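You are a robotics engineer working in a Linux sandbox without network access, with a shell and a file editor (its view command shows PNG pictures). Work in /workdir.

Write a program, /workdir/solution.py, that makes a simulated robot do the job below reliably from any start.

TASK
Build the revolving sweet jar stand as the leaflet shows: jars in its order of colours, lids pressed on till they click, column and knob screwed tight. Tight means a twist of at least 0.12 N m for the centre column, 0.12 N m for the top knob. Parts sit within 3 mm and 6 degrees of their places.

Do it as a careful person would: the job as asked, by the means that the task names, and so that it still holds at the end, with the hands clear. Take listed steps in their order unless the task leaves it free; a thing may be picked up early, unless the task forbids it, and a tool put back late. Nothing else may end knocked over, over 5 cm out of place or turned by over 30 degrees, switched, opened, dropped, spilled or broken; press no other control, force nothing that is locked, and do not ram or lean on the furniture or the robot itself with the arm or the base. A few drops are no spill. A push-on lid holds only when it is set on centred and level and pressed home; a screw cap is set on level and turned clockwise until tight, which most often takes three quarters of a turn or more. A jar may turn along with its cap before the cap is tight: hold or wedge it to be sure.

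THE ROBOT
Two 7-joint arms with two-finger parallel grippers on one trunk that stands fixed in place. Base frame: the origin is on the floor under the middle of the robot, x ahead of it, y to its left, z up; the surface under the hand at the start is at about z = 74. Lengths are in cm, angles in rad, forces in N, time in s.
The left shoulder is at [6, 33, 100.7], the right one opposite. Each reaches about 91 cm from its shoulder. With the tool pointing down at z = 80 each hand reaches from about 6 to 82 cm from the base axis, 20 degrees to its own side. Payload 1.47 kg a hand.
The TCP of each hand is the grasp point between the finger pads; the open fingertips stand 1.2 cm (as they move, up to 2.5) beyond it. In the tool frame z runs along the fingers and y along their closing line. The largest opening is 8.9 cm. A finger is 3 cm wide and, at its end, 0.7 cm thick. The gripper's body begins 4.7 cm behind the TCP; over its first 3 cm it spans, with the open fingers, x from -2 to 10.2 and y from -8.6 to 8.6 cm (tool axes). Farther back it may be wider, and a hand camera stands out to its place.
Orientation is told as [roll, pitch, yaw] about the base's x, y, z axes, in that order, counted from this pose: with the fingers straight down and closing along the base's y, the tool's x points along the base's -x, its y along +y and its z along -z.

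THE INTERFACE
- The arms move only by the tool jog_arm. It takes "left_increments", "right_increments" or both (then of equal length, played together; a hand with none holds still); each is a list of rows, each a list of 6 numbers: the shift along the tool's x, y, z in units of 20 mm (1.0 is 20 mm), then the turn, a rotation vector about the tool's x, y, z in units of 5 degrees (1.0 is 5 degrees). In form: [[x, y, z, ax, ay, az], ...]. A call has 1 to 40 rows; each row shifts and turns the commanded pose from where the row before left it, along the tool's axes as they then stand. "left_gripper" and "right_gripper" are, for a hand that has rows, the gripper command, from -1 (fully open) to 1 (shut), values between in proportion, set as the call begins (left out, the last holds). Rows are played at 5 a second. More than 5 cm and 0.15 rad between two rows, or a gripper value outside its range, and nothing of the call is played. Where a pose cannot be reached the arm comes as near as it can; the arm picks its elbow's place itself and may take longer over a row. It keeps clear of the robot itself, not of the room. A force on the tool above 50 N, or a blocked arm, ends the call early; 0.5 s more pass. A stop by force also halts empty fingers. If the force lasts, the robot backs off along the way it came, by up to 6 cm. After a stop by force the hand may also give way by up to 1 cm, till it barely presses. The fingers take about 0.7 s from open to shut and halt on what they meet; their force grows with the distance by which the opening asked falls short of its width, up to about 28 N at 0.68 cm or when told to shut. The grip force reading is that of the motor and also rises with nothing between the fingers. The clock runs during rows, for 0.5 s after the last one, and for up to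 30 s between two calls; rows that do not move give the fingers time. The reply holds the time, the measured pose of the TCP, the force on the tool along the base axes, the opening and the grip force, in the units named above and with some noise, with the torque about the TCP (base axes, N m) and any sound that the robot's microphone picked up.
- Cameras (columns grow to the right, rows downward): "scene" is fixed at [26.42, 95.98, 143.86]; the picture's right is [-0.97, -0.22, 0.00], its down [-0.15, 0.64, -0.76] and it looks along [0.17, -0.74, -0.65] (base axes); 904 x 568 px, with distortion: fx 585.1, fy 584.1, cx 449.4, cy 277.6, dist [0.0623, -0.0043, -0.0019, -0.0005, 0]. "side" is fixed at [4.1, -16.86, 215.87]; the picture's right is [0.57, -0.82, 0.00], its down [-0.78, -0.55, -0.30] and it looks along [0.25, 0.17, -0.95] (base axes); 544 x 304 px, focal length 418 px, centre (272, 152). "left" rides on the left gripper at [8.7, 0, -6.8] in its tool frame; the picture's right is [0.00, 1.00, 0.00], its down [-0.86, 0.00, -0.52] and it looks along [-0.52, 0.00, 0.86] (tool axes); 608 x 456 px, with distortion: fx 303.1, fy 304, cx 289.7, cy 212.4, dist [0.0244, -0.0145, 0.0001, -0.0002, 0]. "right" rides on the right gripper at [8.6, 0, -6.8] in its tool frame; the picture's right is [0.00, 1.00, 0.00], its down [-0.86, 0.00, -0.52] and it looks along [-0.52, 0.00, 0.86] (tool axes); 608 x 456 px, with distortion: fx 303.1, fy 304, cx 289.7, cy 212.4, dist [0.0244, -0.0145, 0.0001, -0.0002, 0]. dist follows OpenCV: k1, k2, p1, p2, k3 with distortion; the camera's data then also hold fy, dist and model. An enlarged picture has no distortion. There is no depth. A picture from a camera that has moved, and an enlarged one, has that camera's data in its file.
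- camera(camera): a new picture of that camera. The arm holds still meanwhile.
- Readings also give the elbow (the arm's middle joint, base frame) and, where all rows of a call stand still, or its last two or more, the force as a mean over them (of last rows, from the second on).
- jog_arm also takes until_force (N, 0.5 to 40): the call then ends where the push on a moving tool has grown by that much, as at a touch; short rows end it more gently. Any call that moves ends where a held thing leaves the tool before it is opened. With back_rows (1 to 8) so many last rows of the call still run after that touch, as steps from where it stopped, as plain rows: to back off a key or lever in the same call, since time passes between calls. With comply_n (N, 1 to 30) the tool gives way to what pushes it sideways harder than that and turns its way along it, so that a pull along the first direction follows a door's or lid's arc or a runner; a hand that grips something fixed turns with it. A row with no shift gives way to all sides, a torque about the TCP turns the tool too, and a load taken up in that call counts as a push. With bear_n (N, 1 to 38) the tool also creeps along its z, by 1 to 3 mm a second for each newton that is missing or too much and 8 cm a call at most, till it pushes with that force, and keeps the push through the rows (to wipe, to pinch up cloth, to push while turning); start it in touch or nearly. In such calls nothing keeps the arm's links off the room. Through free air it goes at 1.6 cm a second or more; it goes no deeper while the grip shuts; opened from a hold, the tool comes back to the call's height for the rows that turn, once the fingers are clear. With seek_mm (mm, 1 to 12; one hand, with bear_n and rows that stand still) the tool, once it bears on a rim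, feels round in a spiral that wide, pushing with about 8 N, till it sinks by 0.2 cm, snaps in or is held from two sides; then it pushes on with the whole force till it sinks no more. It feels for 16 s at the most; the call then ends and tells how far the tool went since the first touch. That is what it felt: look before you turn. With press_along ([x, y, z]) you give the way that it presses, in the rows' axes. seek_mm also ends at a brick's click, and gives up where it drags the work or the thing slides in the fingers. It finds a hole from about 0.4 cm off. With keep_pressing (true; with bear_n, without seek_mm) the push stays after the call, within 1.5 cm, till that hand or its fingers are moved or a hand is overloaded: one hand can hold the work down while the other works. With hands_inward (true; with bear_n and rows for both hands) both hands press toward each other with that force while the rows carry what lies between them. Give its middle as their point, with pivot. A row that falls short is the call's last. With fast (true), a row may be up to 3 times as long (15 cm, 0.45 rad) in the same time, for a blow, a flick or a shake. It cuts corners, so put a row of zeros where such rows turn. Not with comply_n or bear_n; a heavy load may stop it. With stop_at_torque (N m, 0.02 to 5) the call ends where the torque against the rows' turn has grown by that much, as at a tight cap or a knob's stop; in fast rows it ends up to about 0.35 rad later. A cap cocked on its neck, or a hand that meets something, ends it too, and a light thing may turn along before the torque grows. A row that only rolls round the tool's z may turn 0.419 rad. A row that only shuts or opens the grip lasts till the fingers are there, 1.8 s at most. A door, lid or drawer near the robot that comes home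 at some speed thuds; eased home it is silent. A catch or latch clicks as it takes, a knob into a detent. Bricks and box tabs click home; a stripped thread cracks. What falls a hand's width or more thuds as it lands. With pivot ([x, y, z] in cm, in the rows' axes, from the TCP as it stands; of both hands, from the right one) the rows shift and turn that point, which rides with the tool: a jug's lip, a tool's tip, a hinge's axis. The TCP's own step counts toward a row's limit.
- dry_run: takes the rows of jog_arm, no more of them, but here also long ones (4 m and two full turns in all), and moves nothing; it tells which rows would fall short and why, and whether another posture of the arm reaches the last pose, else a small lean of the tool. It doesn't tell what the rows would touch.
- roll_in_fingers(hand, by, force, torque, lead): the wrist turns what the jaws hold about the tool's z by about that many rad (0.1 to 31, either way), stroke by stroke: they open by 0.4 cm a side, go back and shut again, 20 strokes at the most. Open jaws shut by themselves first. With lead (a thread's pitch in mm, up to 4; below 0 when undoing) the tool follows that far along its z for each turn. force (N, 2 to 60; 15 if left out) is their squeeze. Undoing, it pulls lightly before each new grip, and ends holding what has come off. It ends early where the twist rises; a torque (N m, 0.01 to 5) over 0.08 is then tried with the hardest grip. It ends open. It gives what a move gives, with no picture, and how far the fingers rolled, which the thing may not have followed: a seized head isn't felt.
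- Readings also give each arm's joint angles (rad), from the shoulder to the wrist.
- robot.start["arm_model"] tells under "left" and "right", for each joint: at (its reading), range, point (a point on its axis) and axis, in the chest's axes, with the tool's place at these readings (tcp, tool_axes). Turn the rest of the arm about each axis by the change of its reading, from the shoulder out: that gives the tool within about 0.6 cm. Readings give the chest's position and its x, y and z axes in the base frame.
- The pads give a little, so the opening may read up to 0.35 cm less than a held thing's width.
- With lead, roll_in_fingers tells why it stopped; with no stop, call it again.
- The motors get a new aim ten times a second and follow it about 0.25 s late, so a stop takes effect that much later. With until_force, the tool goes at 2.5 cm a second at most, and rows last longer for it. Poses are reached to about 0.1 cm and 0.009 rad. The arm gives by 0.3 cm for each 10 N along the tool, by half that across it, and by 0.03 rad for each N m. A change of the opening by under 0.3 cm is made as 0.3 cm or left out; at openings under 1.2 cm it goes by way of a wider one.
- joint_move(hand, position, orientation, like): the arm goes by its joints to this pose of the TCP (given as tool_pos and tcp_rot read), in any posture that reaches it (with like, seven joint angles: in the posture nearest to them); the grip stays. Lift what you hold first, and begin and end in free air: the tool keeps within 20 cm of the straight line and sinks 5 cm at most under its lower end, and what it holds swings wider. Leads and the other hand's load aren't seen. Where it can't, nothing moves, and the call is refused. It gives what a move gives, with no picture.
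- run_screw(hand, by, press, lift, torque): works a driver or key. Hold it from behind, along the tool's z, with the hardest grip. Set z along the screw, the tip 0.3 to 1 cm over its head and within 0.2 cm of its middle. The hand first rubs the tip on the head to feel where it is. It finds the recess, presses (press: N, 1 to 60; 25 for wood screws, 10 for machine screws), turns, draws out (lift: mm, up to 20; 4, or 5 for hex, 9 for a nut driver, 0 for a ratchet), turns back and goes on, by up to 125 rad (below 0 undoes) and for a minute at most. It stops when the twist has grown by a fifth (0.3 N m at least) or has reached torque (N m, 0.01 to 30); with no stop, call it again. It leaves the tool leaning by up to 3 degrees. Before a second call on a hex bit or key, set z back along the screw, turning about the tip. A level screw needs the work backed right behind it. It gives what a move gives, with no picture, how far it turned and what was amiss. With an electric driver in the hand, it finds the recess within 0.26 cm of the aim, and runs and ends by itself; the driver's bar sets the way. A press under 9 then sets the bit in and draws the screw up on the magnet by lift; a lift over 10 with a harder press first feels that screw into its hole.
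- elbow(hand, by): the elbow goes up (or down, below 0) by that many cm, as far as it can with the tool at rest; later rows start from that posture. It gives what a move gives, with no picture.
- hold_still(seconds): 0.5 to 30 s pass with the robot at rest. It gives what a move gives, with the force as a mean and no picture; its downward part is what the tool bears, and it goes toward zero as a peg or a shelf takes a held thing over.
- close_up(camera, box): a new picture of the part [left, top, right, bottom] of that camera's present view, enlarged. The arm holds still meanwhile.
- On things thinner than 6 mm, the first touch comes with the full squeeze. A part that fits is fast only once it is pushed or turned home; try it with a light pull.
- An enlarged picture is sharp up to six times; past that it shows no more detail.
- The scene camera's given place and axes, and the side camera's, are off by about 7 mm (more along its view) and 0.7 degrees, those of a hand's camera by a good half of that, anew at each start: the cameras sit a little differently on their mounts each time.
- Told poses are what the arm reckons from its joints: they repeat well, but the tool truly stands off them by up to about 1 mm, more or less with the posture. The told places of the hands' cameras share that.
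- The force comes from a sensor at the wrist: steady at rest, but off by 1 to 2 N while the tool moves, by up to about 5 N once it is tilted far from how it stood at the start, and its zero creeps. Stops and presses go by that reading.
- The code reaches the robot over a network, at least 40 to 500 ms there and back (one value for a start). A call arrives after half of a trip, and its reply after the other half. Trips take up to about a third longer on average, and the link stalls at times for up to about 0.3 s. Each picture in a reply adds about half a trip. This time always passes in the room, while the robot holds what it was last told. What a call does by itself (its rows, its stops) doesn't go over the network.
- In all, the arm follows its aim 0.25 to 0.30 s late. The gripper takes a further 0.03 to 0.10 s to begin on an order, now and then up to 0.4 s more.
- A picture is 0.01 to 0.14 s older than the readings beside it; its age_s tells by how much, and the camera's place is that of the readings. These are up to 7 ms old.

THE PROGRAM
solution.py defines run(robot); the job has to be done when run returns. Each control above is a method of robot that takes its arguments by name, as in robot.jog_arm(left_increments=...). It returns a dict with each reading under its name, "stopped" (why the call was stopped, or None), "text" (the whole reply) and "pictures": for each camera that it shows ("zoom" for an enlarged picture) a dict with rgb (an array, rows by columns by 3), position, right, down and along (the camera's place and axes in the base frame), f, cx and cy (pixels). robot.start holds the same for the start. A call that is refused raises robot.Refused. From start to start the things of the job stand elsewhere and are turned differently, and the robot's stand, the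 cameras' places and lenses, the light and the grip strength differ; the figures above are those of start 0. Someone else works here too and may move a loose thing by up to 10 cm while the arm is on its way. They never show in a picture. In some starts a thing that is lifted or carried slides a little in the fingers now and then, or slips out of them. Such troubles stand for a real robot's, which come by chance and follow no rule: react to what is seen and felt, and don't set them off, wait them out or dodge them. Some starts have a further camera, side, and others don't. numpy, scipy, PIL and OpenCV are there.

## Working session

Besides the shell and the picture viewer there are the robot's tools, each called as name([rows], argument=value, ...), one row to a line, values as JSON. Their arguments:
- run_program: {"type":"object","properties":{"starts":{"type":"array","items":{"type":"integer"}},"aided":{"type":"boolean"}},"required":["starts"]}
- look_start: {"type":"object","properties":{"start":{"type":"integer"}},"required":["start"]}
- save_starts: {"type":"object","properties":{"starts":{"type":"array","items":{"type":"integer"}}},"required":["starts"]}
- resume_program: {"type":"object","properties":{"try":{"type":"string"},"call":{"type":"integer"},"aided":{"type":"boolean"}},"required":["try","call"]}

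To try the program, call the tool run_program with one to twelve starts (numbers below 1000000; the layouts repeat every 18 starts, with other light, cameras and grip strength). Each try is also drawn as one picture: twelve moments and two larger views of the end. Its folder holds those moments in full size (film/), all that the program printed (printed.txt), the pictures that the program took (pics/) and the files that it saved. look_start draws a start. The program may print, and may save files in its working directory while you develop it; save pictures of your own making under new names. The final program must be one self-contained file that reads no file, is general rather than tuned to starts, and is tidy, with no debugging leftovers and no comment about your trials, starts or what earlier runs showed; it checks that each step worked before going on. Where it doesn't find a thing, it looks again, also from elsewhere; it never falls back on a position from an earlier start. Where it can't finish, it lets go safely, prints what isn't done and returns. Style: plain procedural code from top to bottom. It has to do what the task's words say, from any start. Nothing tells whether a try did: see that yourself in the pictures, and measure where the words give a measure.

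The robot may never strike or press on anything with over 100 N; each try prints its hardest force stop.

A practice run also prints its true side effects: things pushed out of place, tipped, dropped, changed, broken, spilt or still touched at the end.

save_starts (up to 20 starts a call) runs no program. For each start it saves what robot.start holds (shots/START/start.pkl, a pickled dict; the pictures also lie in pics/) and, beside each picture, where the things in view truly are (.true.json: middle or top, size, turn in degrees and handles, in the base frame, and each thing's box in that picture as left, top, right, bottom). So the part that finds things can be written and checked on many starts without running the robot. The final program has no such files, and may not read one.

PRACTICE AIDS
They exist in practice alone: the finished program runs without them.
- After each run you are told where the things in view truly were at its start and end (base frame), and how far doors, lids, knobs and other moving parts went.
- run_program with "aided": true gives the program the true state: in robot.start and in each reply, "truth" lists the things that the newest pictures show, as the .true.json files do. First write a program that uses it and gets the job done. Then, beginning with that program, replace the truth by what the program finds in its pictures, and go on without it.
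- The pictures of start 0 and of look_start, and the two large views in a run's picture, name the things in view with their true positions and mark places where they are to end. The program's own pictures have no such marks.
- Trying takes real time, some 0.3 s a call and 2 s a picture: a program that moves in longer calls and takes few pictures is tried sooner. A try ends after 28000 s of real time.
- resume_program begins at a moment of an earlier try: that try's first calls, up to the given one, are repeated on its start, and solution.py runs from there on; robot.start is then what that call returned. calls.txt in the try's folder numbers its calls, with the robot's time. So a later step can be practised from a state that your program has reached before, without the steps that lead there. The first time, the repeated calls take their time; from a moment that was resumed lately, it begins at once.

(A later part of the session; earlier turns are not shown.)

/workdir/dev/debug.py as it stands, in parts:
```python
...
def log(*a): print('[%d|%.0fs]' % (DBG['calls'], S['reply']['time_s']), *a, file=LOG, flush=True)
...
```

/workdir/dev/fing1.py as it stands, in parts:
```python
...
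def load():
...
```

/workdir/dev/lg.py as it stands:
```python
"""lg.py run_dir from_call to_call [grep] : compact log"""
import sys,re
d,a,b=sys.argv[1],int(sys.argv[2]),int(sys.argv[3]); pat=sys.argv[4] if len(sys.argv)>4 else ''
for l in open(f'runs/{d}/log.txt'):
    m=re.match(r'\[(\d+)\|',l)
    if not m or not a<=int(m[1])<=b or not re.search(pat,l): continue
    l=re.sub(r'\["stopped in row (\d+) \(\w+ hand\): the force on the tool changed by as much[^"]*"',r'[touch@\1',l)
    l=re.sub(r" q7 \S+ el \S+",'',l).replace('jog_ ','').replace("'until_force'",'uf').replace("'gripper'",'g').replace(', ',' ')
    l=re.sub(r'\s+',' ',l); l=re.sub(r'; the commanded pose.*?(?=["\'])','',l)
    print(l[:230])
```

run_program(starts=[0,1,2,3,4,5,6,7,8,9], aided=true)

```text
start 0: the program ran to its end; ended at 138 s after 69 calls; force stops 0; side effects: none; picture: runs/031_start0/film.png
truly, at the start (base frame, cm): jar stand foot middle [46.5, 16.5, 77.8], turned -102.0 degrees; thrust bearing middle [66.9, 23.0, 74.5], turned -74.0 degrees; large jar carrier middle [47.5, 39.1, 75.5], turned -96.0 degrees; red sweet jar middle [50.2, 61.9, 77.1], turned 146.0 degrees; yellow sweet jar middle [42.4, -10.6, 77.1], turned -84.0 degrees; green sweet jar middle [41.3, 55.4, 77.1], turned 166.0 degrees; purple sweet jar middle [30.4, -32.6, 77.1], turned 35.0 degrees; thrust bearing middle [44.5, 2.7, 74.5], turned 79.0 degrees; small jar carrier middle [56.5, -10.9, 75.5], turned 96.0 degrees; orange sweet jar middle [30.7, 37.8, 77.1], turned -112.0 degrees; blue sweet jar middle [53.7, -29.5, 77.1], turned -105.0 degrees; white sweet jar middle [30.1, -12.9, 77.1], turned -152.0 degrees; centre column middle [58.3, 21.0, 80.3], turned -90.0 degrees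; top knob middle [60.6, 13.3, 75.3], turned -28.0 degrees; jar lid middle [66.2, 32.1, 75.3], turned -67.0 degrees; jar lid middle [32.5, 21.7, 75.3], turned 115.0 degrees
truly, at the end (base frame, cm): jar stand foot middle [46.5, 16.5, 77.8], turned -102.0 degrees; thrust bearing middle [66.9, 23.0, 74.5], turned -74.0 degrees; large jar carrier middle [47.5, 39.1, 75.5], turned -96.0 degrees; red sweet jar middle [50.2, 61.9, 77.1], turned 146.0 degrees; yellow sweet jar middle [42.4, -10.6, 77.1], turned -84.0 degrees; green sweet jar middle [41.3, 55.4, 77.1], turned 166.0 degrees; purple sweet jar middle [30.4, -32.6, 77.1], turned 35.0 degrees; thrust bearing middle [52.6, -1.7, 75.4], turned 33.0 degrees; small jar carrier middle [56.6, -10.9, 75.5], turned 96.0 degrees; orange sweet jar middle [30.7, 37.8, 77.1], turned -112.0 degrees; blue sweet jar middle [53.7, -29.5, 77.1], turned -105.0 degrees; white sweet jar middle [30.1, -12.9, 77.1], turned -152.0 degrees; centre column middle [58.3, 21.0, 80.3], turned -90.0 degrees; top knob middle [60.6, 13.3, 75.3], turned -28.0 degrees; jar lid middle [66.2, 32.1, 75.3], turned -67.0 degrees; jar lid middle [32.5, 21.7, 75.3], turned 115.0 degrees
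Trouble: dropped on purpose
Trouble: the bearing 1 was not found
Not done: the lower bearing, making room, the large carrier, the column, the red jar, the yellow jar, the green jar, the purple jar, setting on the lid of the red jar, pressing the lid of the red jar, setting on the lid of the yellow jar, pressing the lid of the yellow jar, setting on the lid of the green jar, pressing the lid of the green jar, setting on the lid of the purple jar, pressing the lid of the purple jar, the upper bearing, the small carrier, the knob, the orange jar, the blue jar, the white jar, setting on the lid of the orange jar, pressing the lid of the orange jar, setting on the lid of the blue jar, pressing the lid of the blue jar, setting on the lid of the white jar, pressing the lid of the white jar

start 1: the program ran to its end; ended at 1017 s after 481 calls; force stops 0; side effects: none; picture: runs/031_start1/film.png
truly, at the start (base frame, cm): jar stand foot middle [40.1, 21.6, 77.8], turned -93.0 degrees; thrust bearing middle [64.7, 35.5, 74.5], turned 47.0 degrees; large jar carrier middle [43.8, 46.4, 75.5], turned -89.0 degrees; red sweet jar middle [26.0, 75.2, 77.1], turned 38.0 degrees; yellow sweet jar middle [28.0, -5.1, 77.1], turned -88.0 degrees; green sweet jar middle [28.1, 49.2, 77.1], turned -69.0 degrees; purple sweet jar middle [44.7, -17.0, 77.1], turned 156.0 degrees; thrust bearing middle [55.7, -13.2, 74.5], turned 59.0 degrees; small jar carrier middle [46.2, -0.5, 75.5], turned -86.0 degrees; orange sweet jar middle [36.8, 61.8, 77.1], turned -47.0 degrees; blue sweet jar middle [31.1, -21.4, 77.1], turned -91.0 degrees; white sweet jar middle [45.0, -26.9, 77.1], turned 75.0 degrees; centre column middle [55.1, 21.0, 75.6], turned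 74.0 degrees; top knob middle [61.4, -5.5, 75.3], turned 26.0 degrees; jar lid middle [65.1, 63.3, 75.3], turned 121.0 degrees; jar lid middle [26.4, 39.6, 75.3], turned 20.0 degrees
truly, at the end (base frame, cm): jar stand foot middle [42.5, 20.9, 77.8], turned -93.0 degrees; thrust bearing middle [42.6, 20.8, 76.9], turned 42.0 degrees; large jar carrier middle [42.6, 20.8, 78.9], turned -93.0 degrees; red sweet jar middle [47.0, 25.0, 80.9], turned 176.0 degrees; yellow sweet jar middle [38.4, 25.4, 80.9], turned 85.0 degrees; green sweet jar middle [37.9, 16.8, 80.9], turned 130.0 degrees; purple sweet jar middle [46.6, 16.3, 80.9], turned 108.0 degrees; thrust bearing middle [55.7, -13.2, 74.5], turned 59.0 degrees; small jar carrier middle [46.2, -0.5, 75.5], turned -86.0 degrees; orange sweet jar middle [36.8, 61.8, 77.1], turned -47.0 degrees; blue sweet jar middle [31.1, -21.4, 77.1], turned -91.0 degrees; white sweet jar middle [45.0, -26.9, 77.1], turned 75.0 degrees; centre column middle [42.5, 20.9, 86.9], turned -103.0 degrees; top knob middle [61.4, -5.5, 75.3], turned 26.0 degrees; jar lid middle [65.1, 63.3, 75.3], turned 121.0 degrees; jar lid middle [26.3, 39.8, 75.3], turned 22.0 degrees
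Trouble: dropped on purpose
Trouble: dropped on purpose
Trouble: dropped on purpose
Trouble: dropped on purpose
Trouble: dropped on purpose
Trouble: dropped on purpose
Trouble: the lid 7 was not found
Not done: setting on the lid of the yellow jar, pressing the lid of the yellow jar, setting on the lid of the green jar, pressing the lid of the green jar, setting on the lid of the purple jar, pressing the lid of the purple jar, the upper bearing, the small carrier, the knob, the orange jar, the blue jar, the white jar, setting on the lid of the orange jar, pressing the lid of the orange jar, setting on the lid of the blue jar, pressing the lid of the blue jar, setting on the lid of the white jar, pressing the lid of the white jar

start 2: the program ran to its end; ended at 950 s after 501 calls; force stops 0; side effects: cj lid yellow on the floor; picture: runs/031_start2/film.png
truly, at the start (base frame, cm): jar stand foot middle [56.0, 21.6, 77.8], turned -91.0 degrees; thrust bearing middle [63.6, 59.1, 74.5], turned 68.0 degrees; large jar carrier middle [60.0, 45.0, 75.5], turned -89.0 degrees; red sweet jar middle [55.3, 62.9, 77.1], turned -13.0 degrees; yellow sweet jar middle [40.8, -2.9, 77.1], turned -91.0 degrees; green sweet jar middle [45.2, 51.2, 77.1], turned -175.0 degrees; purple sweet jar middle [43.3, -20.4, 77.1], turned 42.0 degrees; thrust bearing middle [77.8, 40.1, 74.5], turned 34.0 degrees; small jar carrier middle [65.1, -5.8, 75.5], turned -56.0 degrees; orange sweet jar middle [52.8, 76.0, 77.1], turned -64.0 degrees; blue sweet jar middle [44.0, -11.1, 77.1], turned 72.0 degrees; white sweet jar middle [71.3, -26.6, 77.1], turned 142.0 degrees; centre column middle [70.6, 14.6, 75.6], turned -136.0 degrees; top knob middle [48.6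, -2.3, 75.3], turned 30.0 degrees; jar lid middle [43.2, 64.5, 75.3], turned 27.0 degrees; jar lid middle [41.0, 35.5, 75.3], turned -116.0 degrees
truly, at the end (base frame, cm): jar stand foot middle [58.9, 21.8, 77.8], turned -93.0 degrees; thrust bearing middle [63.6, 59.1, 74.5], turned 68.0 degrees; large jar carrier middle [58.9, 21.8, 78.9], turned -80.0 degrees; red sweet jar middle [62.3, 26.7, 80.9], turned 17.0 degrees; yellow sweet jar middle [53.8, 25.3, 80.9], turned -169.0 degrees; green sweet jar middle [55.2, 16.5, 80.9], turned -126.0 degrees; purple sweet jar middle [63.8, 18.2, 80.9], turned 38.0 degrees; thrust bearing middle [58.8, 21.8, 76.9], turned 79.0 degrees; small jar carrier middle [65.1, -5.8, 75.5], turned -56.0 degrees; orange sweet jar middle [52.8, 76.0, 77.1], turned -64.0 degrees; blue sweet jar middle [44.0, -11.1, 77.1], turned 72.0 degrees; white sweet jar middle [71.3, -26.6, 77.1], turned 142.0 degrees; centre column middle [58.9, 21.8, 86.9], turned 92.0 degrees; top knob middle [48.6, -2.3, 75.3], turned 30.0 degrees; jar lid middle [43.2, 64.5, 75.3], turned 27.0 degrees; jar lid middle [-105.8, 67.8, 1.4], turned 13.0 degrees
Trouble: dropped on purpose
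Trouble: dropped on purpose
Trouble: dropped on purpose
Trouble: dropped on purpose
Trouble: dropped on purpose
Trouble: dropped on purpose
Trouble: the lid 3 was not found
Not done: setting on the lid of the green jar, pressing the lid of the green jar, setting on the lid of the purple jar, pressing the lid of the purple jar, the upper bearing, the small carrier, the knob, the orange jar, the blue jar, the white jar, setting on the lid of the orange jar, pressing the lid of the orange jar, setting on the lid of the blue jar, pressing the lid of the blue jar, setting on the lid of the white jar, pressing the lid of the white jar

start 3: the program ran to its end; ended at 696 s after 287 calls; force stops 0; side effects: none; picture: runs/031_start3/film.png
truly, at the start (base frame, cm): jar stand foot middle [47.9, 17.0, 77.8], turned -92.0 degrees; thrust bearing middle [71.0, 39.3, 74.5], turned 33.0 degrees; large jar carrier middle [49.2, 40.0, 75.5], turned -90.0 degrees; red sweet jar middle [55.2, 58.2, 77.1], turned 35.0 degrees; yellow sweet jar middle [35.8, -0.6, 77.1], turned -92.0 degrees; green sweet jar middle [43.1, 60.2, 77.1], turned 17.0 degrees; purple sweet jar middle [38.0, -21.2, 77.1], turned 96.0 degrees; thrust bearing middle [66.5, 3.9, 74.5], turned 127.0 degrees; small jar carrier middle [49.6, -0.9, 75.5], turned -88.0 degrees; orange sweet jar middle [34.7, 47.3, 77.1], turned -16.0 degrees; blue sweet jar middle [45.4, -17.6, 77.1], turned -81.0 degrees; white sweet jar middle [47.1, -26.3, 77.1], turned 139.0 degrees; centre column middle [66.8, 29.9, 75.6], turned -149.0 degrees; top knob middle [66.9, 19.0, 75.3], turned -11.0 degrees; jar lid middle [77.6, 48.4, 75.3], turned 106.0 degrees; jar lid middle [34.8, 32.7, 75.3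], turned 120.0 degrees
truly, at the end (base frame, cm): jar stand foot middle [47.9, 17.0, 77.8], turned -92.0 degrees; thrust bearing middle [71.0, 39.3, 74.5], turned 33.0 degrees; large jar carrier middle [47.9, 17.0, 78.9], turned -96.0 degrees; red sweet jar middle [52.7, 20.7, 80.9], turned 38.0 degrees; yellow sweet jar middle [44.2, 21.7, 80.9], turned 3.0 degrees; green sweet jar middle [43.2, 13.1, 80.9], turned 151.0 degrees; purple sweet jar middle [51.8, 12.1, 80.9], turned 57.0 degrees; thrust bearing middle [48.0, 17.0, 76.9], turned 125.0 degrees; small jar carrier middle [49.6, -0.9, 75.5], turned -88.0 degrees; orange sweet jar middle [34.7, 47.3, 77.1], turned -16.0 degrees; blue sweet jar middle [45.4, -17.6, 77.1], turned -81.0 degrees; white sweet jar middle [47.1, -26.3, 77.1], turned 139.0 degrees; centre column middle [47.9, 17.0, 86.9], turned 79.0 degrees; top knob middle [66.9, 19.0, 75.3], turned -11.0 degrees; jar lid middle [77.6, 48.4, 75.3], turned 106.0 degrees; jar lid middle [34.8, 32.7, 75.3], turned 120.0 degrees
Trouble: dropped on purpose
Trouble: dropped on purpose
Trouble: the lid 3 was not found
Not done: setting on the lid of the red jar, pressing the lid of the red jar, setting on the lid of the yellow jar, pressing the lid of the yellow jar, setting on the lid of the green jar, pressing the lid of the green jar, setting on the lid of the purple jar, pressing the lid of the purple jar, the upper bearing, the small carrier, the knob, the orange jar, the blue jar, the white jar, setting on the lid of the orange jar, pressing the lid of the orange jar, setting on the lid of the blue jar, pressing the lid of the blue jar, setting on the lid of the white jar, pressing the lid of the white jar

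start 4: the program ran to its end; ended at 940 s after 493 calls; force stops 0; side effects: none; picture: runs/031_start4/film.png
truly, at the start (base frame, cm): jar stand foot middle [41.1, 25.2, 77.8], turned -56.0 degrees; thrust bearing middle [53.1, 64.5, 74.5], turned -168.0 degrees; large jar carrier middle [43.3, 48.5, 75.5], turned -90.0 degrees; red sweet jar middle [46.3, 63.0, 77.1], turned 28.0 degrees; yellow sweet jar middle [23.9, 10.4, 77.1], turned 28.0 degrees; green sweet jar middle [25.4, 59.0, 77.1], turned -87.0 degrees; purple sweet jar middle [27.5, -15.6, 77.1], turned -33.0 degrees; thrust bearing middle [57.2, 13.8, 74.5], turned 39.0 degrees; small jar carrier middle [41.1, 0.5, 75.5], turned -89.0 degrees; orange sweet jar middle [27.4, 50.5, 77.1], turned -94.0 degrees; blue sweet jar middle [62.1, -5.0, 77.1], turned 57.0 degrees; white sweet jar middle [39.7, -22.5, 77.1], turned 99.0 degrees; centre column middle [59.5, 43.5, 75.6], turned -48.0 degrees; top knob middle [25.9, 30.6, 75.3], turned -59.0 degrees; jar lid middle [64.8, 55.6, 75.3], turned 9.0 degrees; jar lid middle [35.5, 67.6, 75.3], turned 94.0 degrees
truly, at the end (base frame, cm): jar stand foot middle [41.1, 25.2, 77.8], turned -56.0 degrees; thrust bearing middle [85.6, 37.2, 74.7], turned -33.0 degrees; large jar carrier middle [41.0, 25.2, 78.9], turned -86.0 degrees; red sweet jar middle [44.9, 29.9, 80.9], turned 12.0 degrees; yellow sweet jar middle [36.4, 29.3, 80.9], turned 106.0 degrees; green sweet jar middle [36.9, 20.5, 80.9], turned 87.0 degrees; purple sweet jar middle [45.7, 21.2, 80.9], turned -175.0 degrees; thrust bearing middle [41.0, 25.2, 76.9], turned 41.0 degrees; small jar carrier middle [41.1, 0.5, 75.5], turned -89.0 degrees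; orange sweet jar middle [27.4, 50.5, 77.1], turned -94.0 degrees; blue sweet jar middle [62.1, -5.0, 77.1], turned 57.0 degrees; white sweet jar middle [39.7, -22.5, 77.1], turned 99.0 degrees; centre column middle [41.1, 25.2, 86.9], turned 90.0 degrees; top knob middle [23.8, 8.0, 75.3], turned 46.0 degrees; jar lid middle [45.7, 21.2, 84.5], turned -13.0 degrees; jar lid middle [35.5, 67.6, 75.3], turned 94.0 degrees
Trouble: dropped on purpose
Trouble: dropped on purpose
Trouble: dropped on purpose
Trouble: dropped on purpose
Trouble: dropped on purpose
Trouble: dropped on purpose
Trouble: no hand can get at the bearing 2
Trouble: no hand can get at the bearing 2
Trouble: no hand can get at the bearing 2
Trouble: no hand can get at the bearing 2
Trouble: no hand can get at the bearing 2
Not done: the upper bearing, the small carrier, the knob, the orange jar, the blue jar, the white jar, setting on the lid of the orange jar, pressing the lid of the orange jar, setting on the lid of the blue jar, pressing the lid of the blue jar, setting on the lid of the white jar, pressing the lid of the white jar

start 5: the program ran to its end; ended at 868 s after 390 calls; force stops 0; side effects: cj lid green on the floor; picture: runs/031_start5/film.png
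truly, at the start (base frame, cm): jar stand foot middle [54.8, 28.7, 77.8], turned -105.0 degrees; thrust bearing middle [71.8, 37.5, 74.5], turned -162.0 degrees; large jar carrier middle [58.3, 48.5, 75.5], turned -90.0 degrees; red sweet jar middle [79.1, 55.0, 77.1], turned 24.0 degrees; yellow sweet jar middle [54.8, -27.6, 77.1], turned 168.0 degrees; green sweet jar middle [49.3, 73.4, 77.1], turned 2.0 degrees; purple sweet jar middle [48.1, 5.6, 77.1], turned 104.0 degrees; thrust bearing middle [67.9, -12.4, 74.5], turned -166.0 degrees; small jar carrier middle [64.3, 1.7, 75.5], turned -108.0 degrees; orange sweet jar middle [40.0, 46.3, 77.1], turned -35.0 degrees; blue sweet jar middle [41.2, -12.6, 77.1], turned 85.0 degrees; white sweet jar middle [45.0, -21.6, 77.1], turned 172.0 degrees; centre column middle [71.3, 23.9, 75.6], turned 108.0 degrees; top knob middle [71.3, 46.8, 75.3], turned -5.0 degrees; jar lid middle [42.2, 68.8, 75.3], turned -166.0 degrees; jar lid middle [37.5, 38.0, 75.3], turned -20.0 degrees
truly, at the end (base frame, cm): jar stand foot middle [57.4, 30.7, 77.8], turned -104.0 degrees; thrust bearing middle [57.4, 30.7, 76.9], turned -164.0 degrees; large jar carrier middle [57.4, 30.8, 78.9], turned -96.0 degrees; red sweet jar middle [62.0, 34.5, 80.9], turned -90.0 degrees; yellow sweet jar middle [53.5, 35.4, 80.9], turned -114.0 degrees; green sweet jar middle [52.6, 26.8, 80.9], turned -103.0 degrees; purple sweet jar middle [61.2, 25.9, 80.9], turned 22.0 degrees; thrust bearing middle [67.9, -12.4, 74.5], turned -166.0 degrees; small jar carrier middle [64.3, 1.7, 75.5], turned -108.0 degrees; orange sweet jar middle [40.0, 46.3, 77.1], turned -35.0 degrees; blue sweet jar middle [41.2, -12.6, 77.1], turned 85.0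 degrees; white sweet jar middle [45.0, -21.6, 77.1], turned 172.0 degrees; centre column middle [57.4, 30.7, 86.9], turned -17.0 degrees; top knob middle [71.3, 46.8, 75.3], turned -5.0 degrees; jar lid middle [42.2, 68.8, 75.3], turned -166.0 degrees; jar lid middle [37.5, 38.0, 75.3], turned -20.0 degrees
Trouble: the column slipped out of the fingers
Trouble: the yellow jar slipped out of the fingers
Trouble: dropped on purpose
Trouble: dropped on purpose
Trouble: the lid 1 was not found
Not done: setting on the lid of the yellow jar, pressing the lid of the yellow jar, setting on the lid of the green jar, pressing the lid of the green jar, setting on the lid of the purple jar, pressing the lid of the purple jar, the upper bearing, the small carrier, the knob, the orange jar, the blue jar, the white jar, setting on the lid of the orange jar, pressing the lid of the orange jar, setting on the lid of the blue jar, pressing the lid of the blue jar, setting on the lid of the white jar, pressing the lid of the white jar

start 6: the program ran to its end; ended at 1240 s after 561 calls; force stops 0; side effects: none; picture: runs/031_start6/film.png
truly, at the start (base frame, cm): jar stand foot middle [41.3, 18.5, 77.8], turned 90.0 degrees; thrust bearing middle [45.6, 4.9, 74.5], turned -39.0 degrees; large jar carrier middle [42.4, 37.2, 75.5], turned -91.0 degrees; red sweet jar middle [47.2, 62.0, 77.1], turned 19.0 degrees; yellow sweet jar middle [25.8, -6.5, 77.1], turned -139.0 degrees; green sweet jar middle [35.4, 56.4, 77.1], turned 77.0 degrees; purple sweet jar middle [39.6, -32.9, 77.1], turned -31.0 degrees; thrust bearing middle [53.9, 11.7, 74.5], turned -175.0 degrees; small jar carrier middle [43.9, -11.4, 75.5], turned -2.0 degrees; orange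 sweet jar middle [26.5, 37.9, 77.1], turned -147.0 degrees; blue sweet jar middle [28.8, -16.2, 77.1], turned -33.0 degrees; white sweet jar middle [53.4, -31.6, 77.1], turned 93.0 degrees; centre column middle [56.9, 21.1, 75.6], turned 169.0 degrees; top knob middle [62.5, 34.1, 75.3], turned -28.0 degrees; jar lid middle [30.5, 66.6, 75.3], turned 178.0 degrees; jar lid middle [27.1, 26.7, 75.3], turned 141.0 degrees
truly, at the end (base frame, cm): jar stand foot middle [41.5, 15.4, 77.8], turned 89.0 degrees; thrust bearing middle [41.6, 15.4, 88.5], turned 76.0 degrees; large jar carrier middle [41.5, 15.4, 78.9], turned -84.0 degrees; red sweet jar middle [45.5, 20.1, 81.0], turned 5.0 degrees; yellow sweet jar middle [36.9, 19.2, 81.0], turned 89.0 degrees; green sweet jar middle [37.8, 10.6, 80.9], turned -44.0 degrees; purple sweet jar middle [46.4, 11.6, 80.8], turned -89.0 degrees; thrust bearing middle [41.5, 15.4, 76.9], turned -26.0 degrees; small jar carrier middle [46.7, -0.7, 77.4], turned -14.0 degrees; orange sweet jar middle [26.5, 37.9, 77.1], turned -147.0 degrees; blue sweet jar middle [28.8, -16.2, 77.1], turned -33.0 degrees; white sweet jar middle [53.4, -31.6, 77.1], turned 93.0 degrees; centre column middle [41.5, 15.4, 86.9], turned 47.0 degrees; top knob middle [62.5, 34.1, 75.3], turned -28.0 degrees; jar lid middle [30.5, 66.6, 75.3], turned 178.0 degrees; jar lid middle [45.5, 20.1, 84.6], turned 134.0 degrees
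Trouble: dropped on purpose
Trouble: dropped on purpose
Trouble: dropped on purpose
Trouble: dropped on purpose
Trouble: the small carrier was not found
Not done: the small carrier, the knob, the orange jar, the blue jar, the white jar, setting on the lid of the orange jar, pressing the lid of the orange jar, setting on the lid of the blue jar, pressing the lid of the blue jar, setting on the lid of the white jar, pressing the lid of the white jar

start 7: the program ran to its end; ended at 974 s after 431 calls; force stops 0; side effects: none; picture: runs/031_start7/film.png
truly, at the start (base frame, cm): jar stand foot middle [41.8, 12.3, 77.8], turned -68.0 degrees; thrust bearing middle [55.1, 31.4, 74.5], turned 101.0 degrees; large jar carrier middle [41.1, 36.1, 75.5], turned -94.0 degrees; red sweet jar middle [35.6, 59.9, 77.1], turned 137.0 degrees; yellow sweet jar middle [24.5, -7.0, 77.1], turned -62.0 degrees; green sweet jar middle [57.8, 44.4, 77.1], turned -173.0 degrees; purple sweet jar middle [26.6, -23.2, 77.1], turned 162.0 degrees; thrust bearing middle [26.1, 9.5, 74.5], turned 103.0 degrees; small jar carrier middle [41.7, -14.8, 75.5], turned 87.0 degrees; orange sweet jar middle [26.0, 41.2, 77.1], turned 1.0 degrees; blue sweet jar middle [56.9, -27.9, 77.1], turned 154.0 degrees; white sweet jar middle [37.4, -30.6, 77.1], turned -60.0 degrees; centre column middle [60.8, 19.8, 75.6], turned 3.0 degrees; top knob middle [58.2, -14.0, 75.3], turned -114.0 degrees; jar lid middle [44.0, 56.0, 75.3], turned -105.0 degrees; jar lid middle [23.3, 26.4, 75.3], turned -101.0 degrees
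truly, at the end (base frame, cm): jar stand foot middle [41.8, 12.3, 77.8], turned -68.0 degrees; thrust bearing middle [41.8, 12.3, 88.5], turned 87.0 degrees; large jar carrier middle [41.8, 12.3, 78.9], turned -88.0 degrees; red sweet jar middle [45.9, 16.7, 81.0], turned 152.0 degrees; yellow sweet jar middle [37.4, 16.4, 81.0], turned 13.0 degrees; green sweet jar middle [37.7, 7.7, 80.8], turned 53.0 degrees; purple sweet jar middle [46.3, 8.1, 80.8], turned -79.0 degrees; thrust bearing middle [41.8, 12.3, 76.9], turned 103.0 degrees; small jar carrier middle [44.3, -3.5, 77.5], turned 97.0 degrees; orange sweet jar middle [26.0, 41.2, 77.1], turned 1.0 degrees; blue sweet jar middle [56.9, -27.9, 77.1], turned 154.0 degrees; white sweet jar middle [37.4, -30.6, 77.1], turned -60.0 degrees; centre column middle [41.8, 12.3, 86.9], turned 94.0 degrees; top knob middle [58.2, -14.0, 75.3], turned -114.0 degrees; jar lid middle [44.0, 56.0, 75.3], turned -105.0 degrees; jar lid middle [46.4, 8.0, 84.4], turned -159.0 degrees
Trouble: dropped on purpose
Trouble: the bearing 2 could not be made out
Trouble: dropped on purpose
Trouble: the small carrier was not found
Not done: the small carrier, the knob, the orange jar, the blue jar, the white jar, setting on the lid of the orange jar, pressing the lid of the orange jar, setting on the lid of the blue jar, pressing the lid of the blue jar, setting on the lid of the white jar, pressing the lid of the white jar

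start 8: the program ran to its end; ended at 1144 s after 462 calls; force stops 0; side effects: none; picture: runs/031_start8/film.png
truly, at the start (base frame, cm): jar stand foot middle [45.4, 22.5, 77.8], turned -53.0 degrees; thrust bearing middle [70.4, 14.2, 74.5], turned -55.0 degrees; large jar carrier middle [47.7, 51.9, 75.5], turned -98.0 degrees; red sweet jar middle [31.3, 72.5, 77.1], turned 156.0 degrees; yellow sweet jar middle [33.1, 1.9, 77.1], turned 106.0 degrees; green sweet jar middle [31.3, 58.9, 77.1], turned 157.0 degrees; purple sweet jar middle [62.3, 0.9, 77.1], turned 121.0 degrees; thrust bearing middle [64.2, 15.1, 74.5], turned 48.0 degrees; small jar carrier middle [47.6, -4.7, 75.5], turned 90.0 degrees; orange sweet jar middle [30.3, 48.0, 77.1], turned -107.0 degrees; blue sweet jar middle [34.5, -9.5, 77.1], turned -9.0 degrees; white sweet jar middle [40.3, -19.5, 77.1], turned 169.0 degrees; centre column middle [67.0, 28.4, 75.6], turned 92.0 degrees; top knob middle [61.5, 28.3, 75.3], turned 93.0 degrees; jar lid middle [39.4, 68.7, 75.3], turned 77.0 degrees; jar lid middle [32.6, 38.8, 75.3], turned -83.0 degrees
truly, at the end (base frame, cm): jar stand foot middle [46.7, 19.7, 77.8], turned -49.0 degrees; thrust bearing middle [46.7, 19.7, 88.5], turned -2.0 degrees; large jar carrier middle [46.8, 19.6, 78.9], turned -100.0 degrees; red sweet jar middle [51.6, 23.2, 80.9], turned 106.0 degrees; yellow sweet jar middle [43.1, 24.7, 80.9], turned 141.0 degrees; green sweet jar middle [41.7, 16.2, 80.9], turned -6.0 degrees; purple sweet jar middle [50.2, 14.7, 80.9], turned 35.0 degrees; thrust bearing middle [46.7, 19.7, 76.9], turned 50.0 degrees; small jar carrier middle [46.7, 19.7, 90.5], turned 9.0 degrees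; orange sweet jar middle [51.2, 23.4, 91.8], turned 133.0 degrees; blue sweet jar middle [34.5, -9.5, 77.1], turned -9.0 degrees; white sweet jar middle [40.3, -19.5, 77.1], turned 169.0 degrees; centre column middle [46.7, 19.7, 86.9], turned 32.0 degrees; top knob middle [46.7, 19.7, 93.9], turned 174.0 degrees; jar lid middle [39.4, 68.7, 75.3], turned 77.0 degrees; jar lid middle [50.2, 14.7, 84.5], turned -59.0 degrees
Trouble: the column slipped out of the fingers
Trouble: the red jar slipped out of the fingers
Trouble: dropped on purpose
Trouble: the orange jar was not found
Not done: the orange jar, the blue jar, the white jar, setting on the lid of the orange jar, pressing the lid of the orange jar, setting on the lid of the blue jar, pressing the lid of the blue jar, setting on the lid of the white jar, pressing the lid of the white jar

start 9: the program ran to its end; ended at 272 s after 159 calls; force stops 0; side effects: none; picture: runs/031_start9/film.png
truly, at the start (base frame, cm): jar stand foot middle [44.6, 24.7, 77.8], turned -97.0 degrees; thrust bearing middle [60.4, 60.2, 74.5], turned 58.0 degrees; large jar carrier middle [47.0, 53.3, 75.5], turned -93.0 degrees; red sweet jar middle [35.5, 73.2, 77.1], turned -92.0 degrees; yellow sweet jar middle [29.8, 2.7, 77.1], turned -83.0 degrees; green sweet jar middle [30.8, 59.0, 77.1], turned 71.0 degrees; purple sweet jar middle [34.7, -21.6, 77.1], turned -38.0 degrees; thrust bearing middle [66.3, 13.9, 74.5], turned -37.0 degrees; small jar carrier middle [48.3, 1.5, 75.5], turned -90.0 degrees; orange sweet jar middle [28.6, 49.3, 77.1], turned 40.0 degrees; blue sweet jar middle [30.4, -7.3, 77.1], turned -22.0 degrees; white sweet jar middle [48.1, -18.5, 77.1], turned 127.0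 degrees; centre column middle [65.6, 8.0, 75.6], turned 51.0 degrees; top knob middle [58.3, 25.1, 75.3], turned -1.0 degrees; jar lid middle [43.9, 70.7, 75.3], turned -160.0 degrees; jar lid middle [35.9, 37.5, 75.3], turned -56.0 degrees
truly, at the end (base frame, cm): jar stand foot middle [44.6, 24.7, 77.8], turned -97.0 degrees; thrust bearing middle [60.4, 60.2, 74.5], turned 58.0 degrees; large jar carrier middle [44.6, 24.7, 79.0], turned -91.0 degrees; red sweet jar middle [35.5, 73.2, 77.1], turned -92.0 degrees; yellow sweet jar middle [29.8, 2.7, 77.1], turned -83.0 degrees; green sweet jar middle [30.8, 59.0, 77.1], turned 71.0 degrees; purple sweet jar middle [34.7, -21.6, 77.1], turned -38.0 degrees; thrust bearing middle [44.6, 24.7, 76.9], turned -37.0 degrees; small jar carrier middle [48.3, 1.5, 75.5], turned -90.0 degrees; orange sweet jar middle [28.6, 49.3, 77.1], turned 40.0 degrees; blue sweet jar middle [30.4, -7.3, 77.1], turned -22.0 degrees; white sweet jar middle [48.1, -18.5, 77.1], turned 127.0 degrees; centre column middle [56.6, 30.5, 77.2], turned 99.0 degrees; top knob middle [64.0, 25.9, 75.7], turned -2.0 degrees; jar lid middle [43.9, 70.7, 75.3], turned -160.0 degrees; jar lid middle [35.9, 37.5, 75.3], turned -56.0 degrees
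Trouble: dropped on purpose
Trouble: the column was not found
Not done: the column, the red jar, the yellow jar, the green jar, the purple jar, setting on the lid of the red jar, pressing the lid of the red jar, setting on the lid of the yellow jar, pressing the lid of the yellow jar, setting on the lid of the green jar, pressing the lid of the green jar, setting on the lid of the purple jar, pressing the lid of the purple jar, the upper bearing, the small carrier, the knob, the orange jar, the blue jar, the white jar, setting on the lid of the orange jar, pressing the lid of the orange jar, setting on the lid of the blue jar, pressing the lid of the blue jar, setting on the lid of the white jar, pressing the lid of the white jar
```

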